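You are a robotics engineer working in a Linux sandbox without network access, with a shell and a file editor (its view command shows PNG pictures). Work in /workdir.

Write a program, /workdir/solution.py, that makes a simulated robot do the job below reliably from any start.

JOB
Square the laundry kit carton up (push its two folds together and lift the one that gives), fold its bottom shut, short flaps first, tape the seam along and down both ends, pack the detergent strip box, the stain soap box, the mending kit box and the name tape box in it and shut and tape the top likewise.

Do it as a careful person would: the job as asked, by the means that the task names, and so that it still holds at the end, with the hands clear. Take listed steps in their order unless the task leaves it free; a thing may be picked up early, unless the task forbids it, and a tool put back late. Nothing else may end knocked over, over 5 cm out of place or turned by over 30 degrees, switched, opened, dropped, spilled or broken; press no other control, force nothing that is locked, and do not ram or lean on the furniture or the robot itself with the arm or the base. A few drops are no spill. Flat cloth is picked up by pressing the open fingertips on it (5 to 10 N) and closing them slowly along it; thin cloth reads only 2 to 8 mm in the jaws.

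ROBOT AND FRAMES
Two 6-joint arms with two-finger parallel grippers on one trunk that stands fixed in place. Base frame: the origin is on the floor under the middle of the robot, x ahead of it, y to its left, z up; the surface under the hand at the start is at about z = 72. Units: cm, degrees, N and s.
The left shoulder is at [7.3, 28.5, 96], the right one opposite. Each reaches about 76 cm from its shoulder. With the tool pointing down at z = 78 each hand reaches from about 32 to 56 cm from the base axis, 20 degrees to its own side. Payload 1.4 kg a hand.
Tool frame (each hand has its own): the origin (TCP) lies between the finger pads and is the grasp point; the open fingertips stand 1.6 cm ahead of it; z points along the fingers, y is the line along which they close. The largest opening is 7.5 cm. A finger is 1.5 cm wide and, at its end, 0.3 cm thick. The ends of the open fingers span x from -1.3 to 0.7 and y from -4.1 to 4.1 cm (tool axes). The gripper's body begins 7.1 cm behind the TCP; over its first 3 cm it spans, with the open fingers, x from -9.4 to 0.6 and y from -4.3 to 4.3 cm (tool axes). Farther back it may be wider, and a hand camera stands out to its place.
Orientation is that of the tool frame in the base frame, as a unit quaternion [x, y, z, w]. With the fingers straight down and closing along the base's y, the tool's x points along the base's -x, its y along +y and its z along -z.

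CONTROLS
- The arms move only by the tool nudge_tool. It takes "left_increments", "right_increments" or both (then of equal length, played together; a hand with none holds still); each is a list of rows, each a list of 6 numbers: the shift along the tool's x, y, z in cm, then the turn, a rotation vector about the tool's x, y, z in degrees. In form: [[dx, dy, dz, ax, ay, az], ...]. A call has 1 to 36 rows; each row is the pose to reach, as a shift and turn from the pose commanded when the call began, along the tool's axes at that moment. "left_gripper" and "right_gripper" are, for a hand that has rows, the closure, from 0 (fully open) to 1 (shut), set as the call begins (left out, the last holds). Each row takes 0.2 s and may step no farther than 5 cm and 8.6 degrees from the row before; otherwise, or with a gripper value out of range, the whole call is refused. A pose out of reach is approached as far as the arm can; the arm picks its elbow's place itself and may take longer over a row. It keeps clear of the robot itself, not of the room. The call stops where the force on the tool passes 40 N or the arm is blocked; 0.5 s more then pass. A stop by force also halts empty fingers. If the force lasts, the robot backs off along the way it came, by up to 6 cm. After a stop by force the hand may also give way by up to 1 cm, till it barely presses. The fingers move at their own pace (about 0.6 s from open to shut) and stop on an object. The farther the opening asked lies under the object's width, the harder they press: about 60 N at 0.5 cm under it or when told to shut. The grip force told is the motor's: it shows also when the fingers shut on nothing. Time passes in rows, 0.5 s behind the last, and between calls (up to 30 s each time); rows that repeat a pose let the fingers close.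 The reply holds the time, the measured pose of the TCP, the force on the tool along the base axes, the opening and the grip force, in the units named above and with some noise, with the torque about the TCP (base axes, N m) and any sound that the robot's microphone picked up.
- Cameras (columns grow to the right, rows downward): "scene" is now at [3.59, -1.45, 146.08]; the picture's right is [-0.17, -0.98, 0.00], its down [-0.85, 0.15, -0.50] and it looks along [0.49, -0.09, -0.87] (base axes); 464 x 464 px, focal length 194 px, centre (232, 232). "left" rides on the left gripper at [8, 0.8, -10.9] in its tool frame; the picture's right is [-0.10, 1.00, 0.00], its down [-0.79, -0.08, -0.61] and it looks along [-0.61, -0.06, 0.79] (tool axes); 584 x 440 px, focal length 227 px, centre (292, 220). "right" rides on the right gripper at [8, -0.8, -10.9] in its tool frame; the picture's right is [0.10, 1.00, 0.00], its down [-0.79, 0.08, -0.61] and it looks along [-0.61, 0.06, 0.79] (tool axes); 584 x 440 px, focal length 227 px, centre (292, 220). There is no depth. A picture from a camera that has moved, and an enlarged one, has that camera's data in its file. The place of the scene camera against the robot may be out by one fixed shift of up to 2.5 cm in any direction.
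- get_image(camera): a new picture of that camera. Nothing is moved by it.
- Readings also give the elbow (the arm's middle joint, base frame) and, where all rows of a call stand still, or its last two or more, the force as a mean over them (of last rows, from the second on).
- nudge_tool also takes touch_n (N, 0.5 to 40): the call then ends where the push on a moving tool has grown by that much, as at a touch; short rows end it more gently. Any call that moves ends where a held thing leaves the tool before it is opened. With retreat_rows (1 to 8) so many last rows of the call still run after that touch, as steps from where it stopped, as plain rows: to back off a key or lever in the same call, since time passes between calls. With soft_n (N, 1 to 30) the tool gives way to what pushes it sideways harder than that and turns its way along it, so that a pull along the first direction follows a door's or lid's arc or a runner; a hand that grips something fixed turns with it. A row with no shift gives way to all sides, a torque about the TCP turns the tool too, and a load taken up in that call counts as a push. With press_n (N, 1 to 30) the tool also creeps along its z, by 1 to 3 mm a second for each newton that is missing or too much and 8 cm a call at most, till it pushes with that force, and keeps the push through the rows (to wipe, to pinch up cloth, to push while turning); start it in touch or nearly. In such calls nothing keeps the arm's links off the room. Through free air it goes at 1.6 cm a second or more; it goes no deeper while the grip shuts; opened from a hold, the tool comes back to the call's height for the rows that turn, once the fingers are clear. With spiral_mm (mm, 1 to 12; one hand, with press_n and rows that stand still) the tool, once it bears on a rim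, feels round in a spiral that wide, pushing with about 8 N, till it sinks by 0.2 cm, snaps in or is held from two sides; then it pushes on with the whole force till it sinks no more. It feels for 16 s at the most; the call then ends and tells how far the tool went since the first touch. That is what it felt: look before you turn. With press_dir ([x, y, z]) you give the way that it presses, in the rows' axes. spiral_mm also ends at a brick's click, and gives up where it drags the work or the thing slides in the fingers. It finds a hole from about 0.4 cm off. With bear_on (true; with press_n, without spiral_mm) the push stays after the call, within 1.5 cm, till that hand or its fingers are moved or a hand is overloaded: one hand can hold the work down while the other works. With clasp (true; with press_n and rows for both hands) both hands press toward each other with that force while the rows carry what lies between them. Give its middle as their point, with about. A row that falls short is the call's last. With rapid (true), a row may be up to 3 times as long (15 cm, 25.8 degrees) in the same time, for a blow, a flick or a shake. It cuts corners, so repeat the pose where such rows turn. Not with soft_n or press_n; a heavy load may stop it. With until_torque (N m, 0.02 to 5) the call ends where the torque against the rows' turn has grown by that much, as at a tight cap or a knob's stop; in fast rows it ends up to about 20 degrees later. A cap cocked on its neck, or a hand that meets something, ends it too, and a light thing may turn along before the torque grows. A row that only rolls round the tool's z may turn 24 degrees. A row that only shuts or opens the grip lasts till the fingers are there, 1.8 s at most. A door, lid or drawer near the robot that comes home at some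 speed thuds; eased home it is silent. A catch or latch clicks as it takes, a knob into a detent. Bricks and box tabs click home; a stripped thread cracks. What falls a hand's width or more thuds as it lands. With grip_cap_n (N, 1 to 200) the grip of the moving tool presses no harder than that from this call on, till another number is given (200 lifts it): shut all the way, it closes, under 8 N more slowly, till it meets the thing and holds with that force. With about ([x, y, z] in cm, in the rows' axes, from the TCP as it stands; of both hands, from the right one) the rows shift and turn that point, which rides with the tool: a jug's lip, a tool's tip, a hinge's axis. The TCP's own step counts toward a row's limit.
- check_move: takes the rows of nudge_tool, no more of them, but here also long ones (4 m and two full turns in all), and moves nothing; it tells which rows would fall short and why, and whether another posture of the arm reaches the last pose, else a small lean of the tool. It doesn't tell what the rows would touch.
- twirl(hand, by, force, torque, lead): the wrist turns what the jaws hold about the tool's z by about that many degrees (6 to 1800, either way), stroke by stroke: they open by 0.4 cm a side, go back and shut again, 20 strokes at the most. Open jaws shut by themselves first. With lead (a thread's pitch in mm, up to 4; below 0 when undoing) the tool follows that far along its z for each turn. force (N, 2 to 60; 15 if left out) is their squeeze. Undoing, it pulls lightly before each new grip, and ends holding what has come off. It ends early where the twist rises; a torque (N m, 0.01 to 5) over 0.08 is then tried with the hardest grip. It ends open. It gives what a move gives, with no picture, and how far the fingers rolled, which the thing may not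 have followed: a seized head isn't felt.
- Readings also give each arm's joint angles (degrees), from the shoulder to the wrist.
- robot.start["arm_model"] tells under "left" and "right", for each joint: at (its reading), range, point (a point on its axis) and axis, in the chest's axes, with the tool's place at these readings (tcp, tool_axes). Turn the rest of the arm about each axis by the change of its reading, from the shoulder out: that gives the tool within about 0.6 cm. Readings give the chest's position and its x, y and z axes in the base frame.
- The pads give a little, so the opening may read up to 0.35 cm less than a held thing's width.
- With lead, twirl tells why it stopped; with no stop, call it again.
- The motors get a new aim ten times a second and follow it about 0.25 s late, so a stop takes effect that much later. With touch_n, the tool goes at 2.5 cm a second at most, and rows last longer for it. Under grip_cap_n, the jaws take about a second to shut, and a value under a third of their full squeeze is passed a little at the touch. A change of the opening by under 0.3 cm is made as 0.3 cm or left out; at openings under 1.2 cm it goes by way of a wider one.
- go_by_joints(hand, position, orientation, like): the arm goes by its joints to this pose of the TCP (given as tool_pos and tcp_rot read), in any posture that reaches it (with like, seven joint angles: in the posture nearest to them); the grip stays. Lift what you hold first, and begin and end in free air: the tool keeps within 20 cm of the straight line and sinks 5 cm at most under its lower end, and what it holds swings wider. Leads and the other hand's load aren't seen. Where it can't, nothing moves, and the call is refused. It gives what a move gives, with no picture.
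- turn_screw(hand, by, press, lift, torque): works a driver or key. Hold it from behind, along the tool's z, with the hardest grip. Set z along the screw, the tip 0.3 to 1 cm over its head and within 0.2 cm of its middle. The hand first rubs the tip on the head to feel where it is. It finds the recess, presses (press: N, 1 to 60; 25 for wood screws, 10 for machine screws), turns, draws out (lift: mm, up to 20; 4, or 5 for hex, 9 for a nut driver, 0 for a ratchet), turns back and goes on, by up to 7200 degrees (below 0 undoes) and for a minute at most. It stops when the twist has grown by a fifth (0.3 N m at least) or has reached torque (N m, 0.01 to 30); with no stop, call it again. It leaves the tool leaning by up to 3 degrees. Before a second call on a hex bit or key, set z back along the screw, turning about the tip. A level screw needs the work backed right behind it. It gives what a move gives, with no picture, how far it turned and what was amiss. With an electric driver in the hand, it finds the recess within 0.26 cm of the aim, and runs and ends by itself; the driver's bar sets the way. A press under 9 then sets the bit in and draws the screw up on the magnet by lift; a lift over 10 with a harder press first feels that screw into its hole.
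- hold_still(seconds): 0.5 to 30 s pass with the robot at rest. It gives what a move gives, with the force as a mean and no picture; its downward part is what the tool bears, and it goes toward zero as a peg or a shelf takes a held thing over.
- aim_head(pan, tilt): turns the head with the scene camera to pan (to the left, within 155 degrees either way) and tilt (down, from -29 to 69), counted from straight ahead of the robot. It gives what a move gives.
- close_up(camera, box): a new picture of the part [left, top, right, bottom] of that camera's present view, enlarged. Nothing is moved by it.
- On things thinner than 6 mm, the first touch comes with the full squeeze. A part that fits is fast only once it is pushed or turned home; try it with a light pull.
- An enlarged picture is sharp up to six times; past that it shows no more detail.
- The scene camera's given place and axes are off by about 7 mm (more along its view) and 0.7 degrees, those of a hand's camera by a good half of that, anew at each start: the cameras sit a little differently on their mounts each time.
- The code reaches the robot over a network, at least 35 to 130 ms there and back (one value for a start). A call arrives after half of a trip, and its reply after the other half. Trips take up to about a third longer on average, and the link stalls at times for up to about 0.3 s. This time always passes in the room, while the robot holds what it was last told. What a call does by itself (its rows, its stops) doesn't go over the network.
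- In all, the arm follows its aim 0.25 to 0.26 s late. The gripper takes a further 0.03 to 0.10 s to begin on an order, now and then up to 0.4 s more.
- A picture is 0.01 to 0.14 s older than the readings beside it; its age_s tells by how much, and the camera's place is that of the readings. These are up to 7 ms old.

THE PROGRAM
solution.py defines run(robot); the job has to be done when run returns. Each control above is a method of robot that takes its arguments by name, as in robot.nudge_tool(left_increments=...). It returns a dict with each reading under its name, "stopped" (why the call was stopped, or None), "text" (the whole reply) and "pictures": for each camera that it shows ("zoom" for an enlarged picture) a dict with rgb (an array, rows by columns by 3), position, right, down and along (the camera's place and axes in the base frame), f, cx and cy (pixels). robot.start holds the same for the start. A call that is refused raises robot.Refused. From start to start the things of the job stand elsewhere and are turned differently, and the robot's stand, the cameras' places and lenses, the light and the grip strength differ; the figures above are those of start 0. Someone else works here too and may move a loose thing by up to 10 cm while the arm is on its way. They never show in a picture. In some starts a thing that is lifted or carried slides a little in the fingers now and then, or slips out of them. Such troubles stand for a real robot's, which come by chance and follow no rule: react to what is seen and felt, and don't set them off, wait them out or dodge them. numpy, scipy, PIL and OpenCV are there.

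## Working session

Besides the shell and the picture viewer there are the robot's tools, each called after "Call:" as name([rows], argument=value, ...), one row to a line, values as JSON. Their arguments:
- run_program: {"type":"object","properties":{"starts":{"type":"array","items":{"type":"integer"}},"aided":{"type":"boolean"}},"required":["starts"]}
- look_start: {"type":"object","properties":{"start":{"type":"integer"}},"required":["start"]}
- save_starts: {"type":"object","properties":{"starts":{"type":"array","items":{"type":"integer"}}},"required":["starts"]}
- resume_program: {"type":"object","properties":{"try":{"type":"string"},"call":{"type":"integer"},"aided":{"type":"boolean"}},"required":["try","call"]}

Start 0 reads:
t: 0.0
left_tool_pos: [27.37, 0.63, 94.22]
left_tcp_rot: [0.003, 1.0, 0.0, 0.003]
left_wrist_force: [0.2, 0.7, -0.1]
left_torque: [0.02, 0.0, 0.0]
left_width: 7.5
left_finger_force: 0.1
left_joint angles: [48.8, 26.6, 0.0, 80.2, 73.0, 90.2, 48.5]
left_elbow: [15.09, 19.6, 119.6]
right_tool_pos: [27.09, -28.75, 102.73]
right_tcp_rot: [-0.002, 1.0, 0.002, 0.002]
right_wrist_force: [0.5, 0.2, 0.3]
right_torque: [0.02, 0.01, -0.02]
right_width: 7.5
right_finger_force: 0.0
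right_joint angles: [2.6, -3.0, 0.0, 96.7, 86.1, 89.7, 2.5]
right_elbow: [6.59, -30.0, 122.39]
chest position: [-0.02, -0.01, 95.99]
chest axes: [[1.0, -0.0002, 0.0], [0.0002, 1.0, 0.0], [0.0, 0.0, 1.0]]
head pan, tilt: [-10.0, 60.1]
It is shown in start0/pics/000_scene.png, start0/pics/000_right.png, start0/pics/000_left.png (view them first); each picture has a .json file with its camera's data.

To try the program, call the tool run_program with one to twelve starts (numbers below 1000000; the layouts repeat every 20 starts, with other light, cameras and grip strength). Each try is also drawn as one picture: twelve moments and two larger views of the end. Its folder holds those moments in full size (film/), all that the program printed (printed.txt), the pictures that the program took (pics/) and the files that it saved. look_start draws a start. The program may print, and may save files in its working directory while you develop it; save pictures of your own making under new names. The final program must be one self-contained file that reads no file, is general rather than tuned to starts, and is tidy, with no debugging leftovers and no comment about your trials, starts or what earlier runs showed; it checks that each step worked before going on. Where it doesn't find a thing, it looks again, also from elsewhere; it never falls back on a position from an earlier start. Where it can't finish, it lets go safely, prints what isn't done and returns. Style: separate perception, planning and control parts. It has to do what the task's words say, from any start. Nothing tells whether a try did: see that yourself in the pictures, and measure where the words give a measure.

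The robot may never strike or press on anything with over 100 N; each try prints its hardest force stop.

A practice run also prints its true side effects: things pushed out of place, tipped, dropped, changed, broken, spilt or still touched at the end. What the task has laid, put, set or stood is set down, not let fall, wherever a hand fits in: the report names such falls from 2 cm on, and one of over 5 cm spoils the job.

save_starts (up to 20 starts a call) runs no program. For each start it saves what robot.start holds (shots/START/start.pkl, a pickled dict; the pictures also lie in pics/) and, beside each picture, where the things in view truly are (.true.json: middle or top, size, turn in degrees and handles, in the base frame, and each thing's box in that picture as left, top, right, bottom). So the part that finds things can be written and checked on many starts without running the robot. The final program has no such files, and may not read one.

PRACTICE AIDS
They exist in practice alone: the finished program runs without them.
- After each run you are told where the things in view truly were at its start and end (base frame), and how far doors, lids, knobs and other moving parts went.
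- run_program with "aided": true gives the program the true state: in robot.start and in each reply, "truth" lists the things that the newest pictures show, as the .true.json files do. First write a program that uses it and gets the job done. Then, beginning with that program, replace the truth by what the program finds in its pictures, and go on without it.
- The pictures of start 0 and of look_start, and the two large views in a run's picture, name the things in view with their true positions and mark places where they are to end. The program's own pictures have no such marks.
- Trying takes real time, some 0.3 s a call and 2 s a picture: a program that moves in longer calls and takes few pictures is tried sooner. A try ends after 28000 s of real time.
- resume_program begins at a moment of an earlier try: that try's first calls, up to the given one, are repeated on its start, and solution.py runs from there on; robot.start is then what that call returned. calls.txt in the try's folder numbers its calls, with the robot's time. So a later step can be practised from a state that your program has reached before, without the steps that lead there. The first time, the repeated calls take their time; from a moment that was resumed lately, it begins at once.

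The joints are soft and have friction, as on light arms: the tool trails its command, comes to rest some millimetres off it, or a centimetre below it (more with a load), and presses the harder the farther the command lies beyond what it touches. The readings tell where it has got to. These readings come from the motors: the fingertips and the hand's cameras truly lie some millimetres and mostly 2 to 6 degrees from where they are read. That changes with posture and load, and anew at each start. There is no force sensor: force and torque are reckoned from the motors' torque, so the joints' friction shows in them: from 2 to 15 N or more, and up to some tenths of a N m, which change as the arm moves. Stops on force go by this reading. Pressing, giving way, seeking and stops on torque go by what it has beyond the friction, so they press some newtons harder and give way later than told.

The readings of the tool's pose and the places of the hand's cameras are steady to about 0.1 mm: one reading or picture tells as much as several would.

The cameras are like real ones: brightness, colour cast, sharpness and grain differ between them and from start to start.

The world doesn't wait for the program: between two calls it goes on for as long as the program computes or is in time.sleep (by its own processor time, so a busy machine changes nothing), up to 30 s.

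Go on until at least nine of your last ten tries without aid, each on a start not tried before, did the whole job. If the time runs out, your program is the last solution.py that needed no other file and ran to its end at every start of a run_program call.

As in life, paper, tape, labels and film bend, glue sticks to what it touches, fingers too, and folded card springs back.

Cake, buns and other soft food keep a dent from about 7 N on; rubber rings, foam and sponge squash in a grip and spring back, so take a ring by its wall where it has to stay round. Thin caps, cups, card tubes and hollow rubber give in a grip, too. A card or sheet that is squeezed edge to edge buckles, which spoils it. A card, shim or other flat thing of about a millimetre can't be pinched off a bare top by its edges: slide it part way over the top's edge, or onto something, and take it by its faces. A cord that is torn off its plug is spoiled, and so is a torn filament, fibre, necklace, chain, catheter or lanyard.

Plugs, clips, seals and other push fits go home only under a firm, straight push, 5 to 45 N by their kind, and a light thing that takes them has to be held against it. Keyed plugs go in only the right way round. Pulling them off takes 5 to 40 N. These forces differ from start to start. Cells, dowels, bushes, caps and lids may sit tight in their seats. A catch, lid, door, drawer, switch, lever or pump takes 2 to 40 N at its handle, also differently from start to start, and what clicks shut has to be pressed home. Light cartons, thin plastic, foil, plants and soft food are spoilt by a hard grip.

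```bash
cd /workdir; ls -laR . | head -50; for f in start0/pics/*.json; do echo $f; cat $f; echo; done; nproc; free -g; python3 -V
```

```text
.:
total 16
drwxr-xr-x  4 agent agent 4096 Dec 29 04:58 .
drwxr-xr-x 22 root  root  4096 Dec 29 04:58 ..
drwxr-xr-x  2 agent agent 4096 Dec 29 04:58 pics
drwxr-xr-x  3 agent agent 4096 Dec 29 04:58 start0

./pics:
total 8
drwxr-xr-x 2 agent agent 4096 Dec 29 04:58 .
drwxr-xr-x 4 agent agent 4096 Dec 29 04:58 ..

./start0:
total 12
drwxr-xr-x 3 agent agent 4096 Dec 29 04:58 .
drwxr-xr-x 4 agent agent 4096 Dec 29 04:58 ..
drwxr-xr-x 2 agent agent 4096 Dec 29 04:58 pics

./start0/pics:
total 1048
drwxr-xr-x 2 agent agent   4096 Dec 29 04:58 .
drwxr-xr-x 3 agent agent   4096 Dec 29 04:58 ..
-rw-r--r-- 1 agent agent    197 Jan  1  1970 000_left.json
-rw-r--r-- 1 agent agent 367675 Jan  1  1970 000_left.png
-rw-r--r-- 1 agent agent    195 Jan  1  1970 000_right.json
-rw-r--r-- 1 agent agent 380433 Jan  1  1970 000_right.png
-rw-r--r-- 1 agent agent    196 Jan  1  1970 000_scene.json
-rw-r--r-- 1 agent agent 300920 Jan  1  1970 000_scene.png
start0/pics/000_left.json
{"position": [19.38, 1.39, 105.22], "right": [0.1039, 0.9946, -0.0002], "down": [0.7828, -0.0816, 0.6169], "along": [0.6135, -0.0642, -0.7871], "f": 226.7, "cx": 292.0, "cy": 220.0, "age_s": 0.128}
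start0/pics/000_right.json
{"position": [19.08, -29.6, 113.74], "right": [-0.101, 0.9949, 0.0052], "down": [0.7842, 0.0764, 0.6158], "along": [0.6123, 0.0663, -0.7879], "f": 226.7, "cx": 292.0, "cy": 220.0, "age_s": 0.122}
start0/pics/000_scene.json
{"position": [3.59, -1.45, 146.08], "right": [-0.1744, -0.9847, 0.0], "down": [-0.8532, 0.1511, -0.4992], "along": [0.4915, -0.0871, -0.8665], "f": 194.1, "cx": 232.0, "cy": 232.0, "age_s": 0.107}
2
               total        used        free      shared  buff/cache   available
Mem:               3           0           3           0           0           3
Swap:              0           0           0
Python 3.13.15
```

View /workdir/start0/pics/000_scene.png

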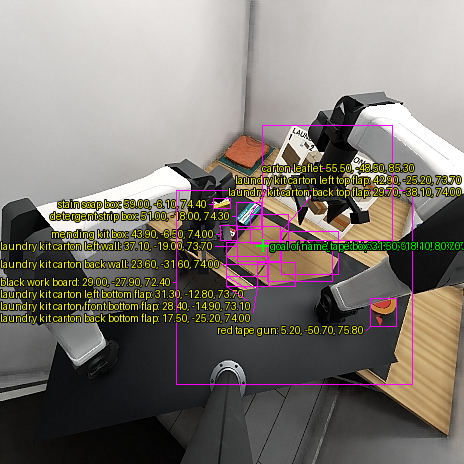

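View /workdir/start0/pics/000_left.png

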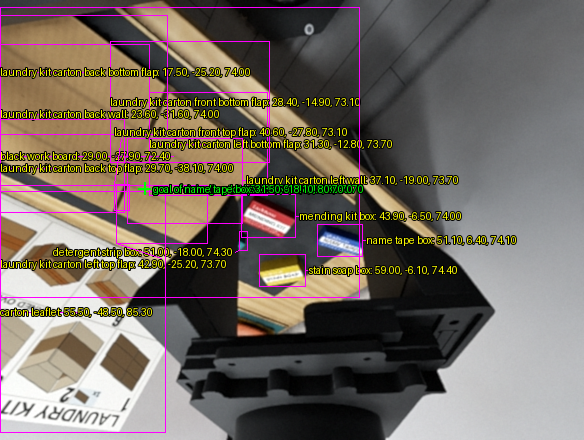

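View /workdir/start0/pics/000_right.png

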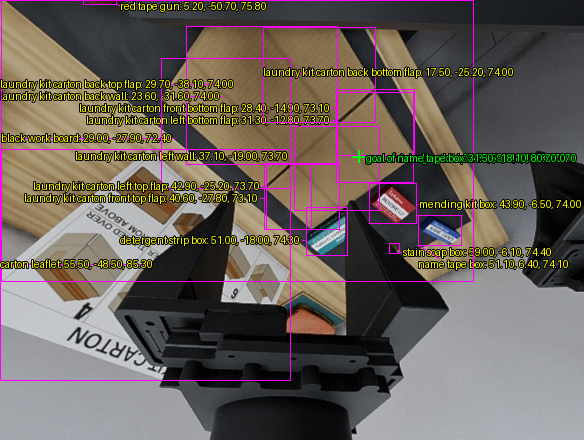

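Call:
save_starts(starts=[0,1,2,3,4,5,6,7,8,9,10,11,12,13,14,15,16,17,18,19])

```text
shots/0: start.pkl, pics/000_scene.true.json, pics/000_right.true.json, pics/000_left.true.json
shots/1: start.pkl, pics/000_scene.true.json, pics/000_right.true.json, pics/000_left.true.json
shots/2: start.pkl, pics/000_scene.true.json, pics/000_right.true.json, pics/000_left.true.json
shots/3: start.pkl, pics/000_scene.true.json, pics/000_right.true.json, pics/000_left.true.json
shots/4: start.pkl, pics/000_scene.true.json, pics/000_right.true.json, pics/000_left.true.json
shots/5: start.pkl, pics/000_scene.true.json, pics/000_right.true.json, pics/000_left.true.json
shots/6: start.pkl, pics/000_scene.true.json, pics/000_right.true.json, pics/000_left.true.json
shots/7: start.pkl, pics/000_scene.true.json, pics/000_right.true.json, pics/000_left.true.json
shots/8: start.pkl, pics/000_scene.true.json, pics/000_right.true.json, pics/000_left.true.json
shots/9: start.pkl, pics/000_scene.true.json, pics/000_right.true.json, pics/000_left.true.json
shots/10: start.pkl, pics/000_scene.true.json, pics/000_right.true.json, pics/000_left.true.json
shots/11: start.pkl, pics/000_scene.true.json, pics/000_right.true.json, pics/000_left.true.json
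shots/12: start.pkl, pics/000_scene.true.json, pics/000_right.true.json, pics/000_left.true.json
shots/13: start.pkl, pics/000_scene.true.json, pics/000_right.true.json, pics/000_left.true.json
shots/14: start.pkl, pics/000_scene.true.json, pics/000_right.true.json, pics/000_left.true.json
shots/15: start.pkl, pics/000_scene.true.json, pics/000_right.true.json, pics/000_left.true.json
shots/16: start.pkl, pics/000_scene.true.json, pics/000_right.true.json, pics/000_left.true.json
shots/17: start.pkl, pics/000_scene.true.json, pics/000_right.true.json, pics/000_left.true.json
shots/18: start.pkl, pics/000_scene.true.json, pics/000_right.true.json, pics/000_left.true.json
shots/19: start.pkl, pics/000_scene.true.json, pics/000_right.true.json, pics/000_left.true.json
```

```bash
cd /workdir; ls -la shots/0 shots/0/pics; cat shots/0/pics/000_scene.true.json; echo; python3 -c "
import pickle
d=pickle.load(open('shots/0/start.pkl','rb'))
for k,v in d.items():
    if k=='pictures':
        for c,p in v.items(): print(c,{a:(b.shape if a=='rgb' else b) for a,b in p.items()})
    else: print(k,repr(v))
"; pip list 2>/dev/null
```

```text
shots/0:
total 2156
drwxr-xr-x  3 agent agent    4096 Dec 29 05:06 .
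drwxr-xr-x 22 agent agent    4096 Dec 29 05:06 ..
drwxr-xr-x  2 agent agent    4096 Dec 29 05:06 pics
-rw-r--r--  1 agent agent 2192345 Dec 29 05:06 start.pkl

shots/0/pics:
total 1028
drwxr-xr-x 2 agent agent   4096 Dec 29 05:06 .
drwxr-xr-x 3 agent agent   4096 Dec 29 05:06 ..
-rw-r--r-- 1 agent agent    197 Jan  1  1970 000_left.json
-rw-r--r-- 1 agent agent 353303 Jan  1  1970 000_left.png
-rw-r--r-- 1 agent agent   3262 Jan  1  1970 000_left.true.json
-rw-r--r-- 1 agent agent    195 Jan  1  1970 000_right.json
-rw-r--r-- 1 agent agent 370061 Jan  1  1970 000_right.png
-rw-r--r-- 1 agent agent   3291 Jan  1  1970 000_right.true.json
-rw-r--r-- 1 agent agent    196 Jan  1  1970 000_scene.json
-rw-r--r-- 1 agent agent 290074 Jan  1  1970 000_scene.png
-rw-r--r-- 1 agent agent   3249 Jan  1  1970 000_scene.true.json
{"time_s": 0.0, "things": [{"name": "detergent strip box", "centre": [51.0, -18.0, 74.3], "size": [12.0, 5.5, 2.8], "yaw": -47.0, "tilt": 0, "foot_top_z": [72.9, 75.7], "box": [236, 202, 261, 229]}, {"name": "laundry kit carton inside", "top": [31.5, -18.1, 80.7], "size": [20.8, 13.8], "yaw": -137.0}, {"name": "stain soap box", "centre": [59.0, -6.1, 74.4], "size": [8.5, 5.2, 3.0], "yaw": 102.0, "tilt": 0, "foot_top_z": [72.9, 75.9], "box": [213, 198, 230, 208]}, {"name": "mending kit box", "centre": [43.9, -6.5, 74.0], "size": [8.0, 5.0, 2.2], "yaw": 53.0, "tilt": 0, "foot_top_z": [72.9, 75.1], "box": [220, 225, 237, 240]}, {"name": "name tape box", "centre": [51.1, 6.4, 74.1], "size": [9.0, 3.4, 2.4], "yaw": 61.0, "tilt": 0, "foot_top_z": [72.9, 75.3]}, {"name": "laundry kit carton left bottom flap", "centre": [31.3, -12.8, 73.7], "handles": [[27.5, -12.2, 73.8]], "moves": "turns", "axis": [-0.73, -0.68, 0.03], "pivot": [33.9, -15.6, 73.7], "now": 0.0, "shut_open":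 [90.0, 0.0], "box": [226, 242, 267, 276]}, {"name": "laundry kit carton front bottom flap", "centre": [28.4, -14.9, 73.1], "handles": [[29.0, -10.3, 73.1]], "moves": "turns", "axis": [0.73, 0.68, 0.0], "pivot": [31.0, -17.7, 73.1], "now": 0.0, "shut_open": [90.0, 0.0], "box": [226, 256, 268, 286]}, {"name": "laundry kit carton back wall", "centre": [23.6, -31.6, 74.0], "moves": "turns", "axis": [-0.68, 0.73, 0.0], "pivot": [15.6, -39.2, 73.8], "now": 178.0, "shut_open": [90.0, 0.0], "box": [267, 243, 332, 281]}, {"name": "laundry kit carton left wall", "centre": [37.1, -19.0, 73.7], "moves": "turns", "axis": [-0.68, 0.73, 0.0], "pivot": [31.6, -24.1, 73.8], "now": 2.0, "shut_open": [90.0, 0.0], "box": [237, 226, 280, 261]}, {"name": "black work board", "centre": [29.0, -27.9, 72.4], "size": [88.0, 34.0, 0.9], "yaw": -137.0, "tilt": 0, "foot_top_z": [72.0, 72.9], "box": [176, 190, 412, 384]}, {"name": "laundry kit carton back top flap", "centre": [29.7, -38.1, 74.0], "handles": [[31.7, -40.3, 74.0]], "moves": "turns", "axis": [0.73, 0.68, 0.0], "pivot": [27.1, -35.3, 74.0], "now": 0.0, "shut_open": [90.0, 0.0], "box": [281, 231, 338, 274]}, {"name": "laundry kit carton back bottom flap", "centre": [17.5, -25.2, 74.0], "handles": [[12.9, -25.4, 74.0]], "moves": "turns", "axis": [-0.73, -0.68, 0.0], "pivot": [20.1, -27.9, 74.0], "now": 0.0, "shut_open": [90.0, 0.0], "box": [257, 262, 295, 286]}, {"name": "laundry kit carton front top flap", "centre": [40.6, -27.8, 73.1], "handles": [[42.6, -30.0, 73.1]], "moves": "turns", "axis": [-0.73, -0.68, 0.0], "pivot": [38.0, -25.1, 73.1], "now": 0.0, "shut_open": [90.0, 0.0]}, {"name": "laundry kit carton left top flap", "centre": [42.9, -25.2, 73.7], "handles": [[44.9, -27.3, 73.7]], "moves": "turns", "axis": [0.73, 0.68, -0.03],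 "pivot": [40.3, -22.4, 73.7], "now": 0.0, "shut_open": [90.0, 0.0], "box": [250, 214, 288, 243]}, {"name": "carton leaflet", "centre": [55.5, -48.5, 85.3], "size": [42.0, 19.3, 26.5], "yaw": -142.0, "tilt": 0, "foot_top_z": [72.0, 98.5], "box": [262, 125, 392, 240]}, {"name": "red tape gun", "centre": [5.2, -50.7, 75.8], "size": [30.7, 12.5, 5.8], "yaw": -47.0, "tilt": 0, "foot_top_z": [72.9, 78.7], "handles": [[-2.5, -45.1, 75.8]], "box": [370, 298, 396, 326]}]}
stopped None
text 't: 0.0\nleft_tool_pos: [27.37, 0.63, 94.22]\nleft_tcp_rot: [0.003, 1.0, 0.0, 0.003]\nleft_wrist_force: [0.2, 0.7, -0.1]\nleft_torque: [0.02, 0.0, 0.0]\nleft_width: 7.5\nleft_finger_force: 0.1\nleft_joint angles: [48.8, 26.6, 0.0, 80.2, 73.0, 90.2, 48.5]\nleft_elbow: [15.09, 19.6, 119.6]\nright_tool_pos: [27.09, -28.75, 102.73]\nright_tcp_rot: [-0.002, 1.0, 0.002, 0.002]\nright_wrist_force: [0.5, 0.2, 0.3]\nright_torque: [0.02, 0.01, -0.02]\nright_width: 7.5\nright_finger_force: 0.0\nright_joint angles: [2.6, -3.0, 0.0, 96.7, 86.1, 89.7, 2.5]\nright_elbow: [6.59, -30.0, 122.39]\nchest position: [-0.02, -0.01, 95.99]\nchest axes: [[1.0, -0.0002, 0.0], [0.0002, 1.0, 0.0], [0.0, 0.0, 1.0]]\nhead pan, tilt: [-10.0, 60.1]'
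t 0.0
left_tool_pos [27.37, 0.63, 94.22]
left_tcp_rot [0.003, 1.0, 0.0, 0.003]
left_wrist_force [0.2, 0.7, -0.1]
left_torque [0.02, 0.0, 0.0]
left_width 7.5
left_finger_force 0.1
left_joint angles [48.8, 26.6, 0.0, 80.2, 73.0, 90.2, 48.5]
left_elbow [15.09, 19.6, 119.6]
right_tool_pos [27.09, -28.75, 102.73]
right_tcp_rot [-0.002, 1.0, 0.002, 0.002]
right_wrist_force [0.5, 0.2, 0.3]
right_torque [0.02, 0.01, -0.02]
right_width 7.5
right_finger_force 0.0
right_joint angles [2.6, -3.0, 0.0, 96.7, 86.1, 89.7, 2.5]
right_elbow [6.59, -30.0, 122.39]
chest position [-0.02, -0.01, 95.99]
chest axes [[1.0, -0.0002, 0.0], [0.0002, 1.0, 0.0], [0.0, 0.0, 1.0]]
head pan, tilt [-10.0, 60.1]
scene {'position': array([  3.59,  -1.45, 146.08]), 'right': array([-0.1744, -0.9847,  0.    ]), 'down': array([-0.8532,  0.1511, -0.4992]), 'along': array([ 0.4915, -0.0871, -0.8665]), 'f': 194.1, 'cx': 232.0, 'cy': 232.0, 'age_s': 0.107, 'rgb': (464, 464, 3)}
right {'position': array([ 19.08, -29.6 , 113.74]), 'right': array([-0.101 ,  0.9949,  0.0052]), 'down': array([0.7842, 0.0764, 0.6158]), 'along': array([ 0.6123,  0.0663, -0.7879]), 'f': 226.7, 'cx': 292.0, 'cy': 220.0, 'age_s': 0.122, 'rgb': (440, 584, 3)}
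left {'position': array([ 19.38,   1.39, 105.22]), 'right': array([ 1.039e-01,  9.946e-01, -2.000e-04]), 'down': array([ 0.7828, -0.0816,  0.6169]), 'along': array([ 0.6135, -0.0642, -0.7871]), 'f': 226.7, 'cx': 292.0, 'cy': 220.0, 'age_s': 0.128, 'rgb': (440, 584, 3)}
arm_model {'left': {'at': [48.84, 26.59, 0.0, 80.17, 73.01, 90.2, 48.45], 'range': [[-148.0, 173.0], [-88.0, 118.0], [0.0, 0.0], [2.0, 175.0], [-88.0, 88.0], [2.0, 178.0], [-118.0, 118.0]], 'point': [[6.0, 30.0, -4.09], [7.31, 28.49, 0.0], [7.31, 28.49, 0.0], [15.09, 19.6, 23.61], [31.67, 0.63, 22.29], [34.29, -2.36, 14.9], [31.71, 0.61, 11.36]], 'axis': [[0.0, 0.0, -1.0], [0.7528, 0.6582, 0.0], [0.0, 0.0, 0.0], [0.7528, 0.6582, 0.0], [0.7528, 0.6582, 0.0], [0.6582, -0.7528, 0.0039], [-0.0051, 0.0007, 1.0]], 'slides': [False, False, False, False, False, False, False], 'tcp': [27.38, 0.63, -1.77], 'tool_axes': [[-1.0, 0.0067, -0.0052], [0.0067, 1.0, -0.0006], [0.0051, -0.0007, -1.0]]}, 'right': {'at': [2.65, -3.02, 0.0, 96.71, 86.12, 89.66, 2.47], 'range': [[-148.0, 173.0], [-88.0, 118.0], [0.0, 0.0], [2.0, 175.0], [-88.0, 88.0], [2.0, 178.0], [-118.0, 118.0]], 'point': [[6.0, -30.0, -4.09], [8.0, -29.91, 0.0], [8.0, -29.91, 0.0], [6.61, -29.97, 26.36], [31.42, -28.82, 30.77], [35.39, -28.64, 23.39], [31.45, -28.8, 19.84]], 'axis': [[0.0, 0.0, 1.0], [-0.0462, 0.9989, 0.0], [0.0, 0.0, 0.0], [-0.0462, 0.9989, 0.0], [-0.0462, 0.9989, 0.0], [-0.9989, -0.0462, -0.0033], [0.003, 0.006, -1.0]], 'slides': [False, False, False, False, False, False, False], 'tcp': [27.09, -28.74, 6.73], 'tool_axes': [[-1.0, -0.0032, -0.003], [-0.0032, 1.0, 0.006], [0.003, 0.006, -1.0]]}}
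```

```bash
cd /workdir; mkdir -p v; python3 -c "
from PIL import Image
im=Image.open('shots/0/pics/000_scene.png'); im.resize((1392,1392),Image.LANCZOS).save('v/a.png')
ims=[Image.open(f'shots/{i}/pics/000_scene.png') for i in range(20)]
for k in range(2):
    W=Image.new('RGB',(464*4,464*3))
    for j,im in enumerate(ims[k*10:k*10+10]): W.paste(im,(464*(j%4),464*(j//4)))
    W.save(f'v/all{k}.png')
"
python3 - <<'E'
import json,pickle,glob
for i in range(20):
    d=pickle.load(open(f'shots/{i}/start.pkl','rb'))
    T={}
    for c in ['scene','left','right']:
        for t in json.load(open(f'shots/{i}/pics/000_{c}.true.json'))['things']: T[t['name']]=t
    print('---',i,d['left_tool_pos'],d['right_tool_pos'],d['head pan, tilt'],d['chest position'],d['pictures']['scene']['f'],d['pictures']['left']['f'])
    for n,t in T.items():
        if 'flap' in n: continue
        print('   ',n,{k:v for k,v in t.items() if k not in('name','box','moves','shut_open','tilt')})
E
```

```text
--- 0 [27.37, 0.63, 94.22] [27.09, -28.75, 102.73] [-10.0, 60.1] [-0.02, -0.01, 95.99] 194.1 226.7
    detergent strip box {'centre': [51.0, -18.0, 74.3], 'size': [12.0, 5.5, 2.8], 'yaw': -47.0, 'foot_top_z': [72.9, 75.7]}
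    laundry kit carton inside {'top': [31.5, -18.1, 80.7], 'size': [20.8, 13.8], 'yaw': -137.0}
    stain soap box {'centre': [59.0, -6.1, 74.4], 'size': [8.5, 5.2, 3.0], 'yaw': 102.0, 'foot_top_z': [72.9, 75.9]}
    mending kit box {'centre': [43.9, -6.5, 74.0], 'size': [8.0, 5.0, 2.2], 'yaw': 53.0, 'foot_top_z': [72.9, 75.1]}
    name tape box {'centre': [51.1, 6.4, 74.1], 'size': [9.0, 3.4, 2.4], 'yaw': 61.0, 'foot_top_z': [72.9, 75.3]}
    laundry kit carton back wall {'centre': [23.6, -31.6, 74.0], 'axis': [-0.68, 0.73, 0.0], 'pivot': [15.6, -39.2, 73.8], 'now': 178.0}
    laundry kit carton left wall {'centre': [37.1, -19.0, 73.7], 'axis': [-0.68, 0.73, 0.0], 'pivot': [31.6, -24.1, 73.8], 'now': 2.0}
    black work board {'centre': [29.0, -27.9, 72.4], 'size': [88.0, 34.0, 0.9], 'yaw': -137.0, 'foot_top_z': [72.0, 72.9]}
    carton leaflet {'centre': [55.5, -48.5, 85.3], 'size': [42.0, 19.3, 26.5], 'yaw': -142.0, 'foot_top_z': [72.0, 98.5]}
    red tape gun {'centre': [5.2, -50.7, 75.8], 'size': [30.7, 12.5, 5.8], 'yaw': -47.0, 'foot_top_z': [72.9, 78.7], 'handles': [[-2.5, -45.1, 75.8]]}Traceback (most recent call last):
  File "<stdin>", line 7, in <module>
KeyError: 'head pan, tilt'
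```

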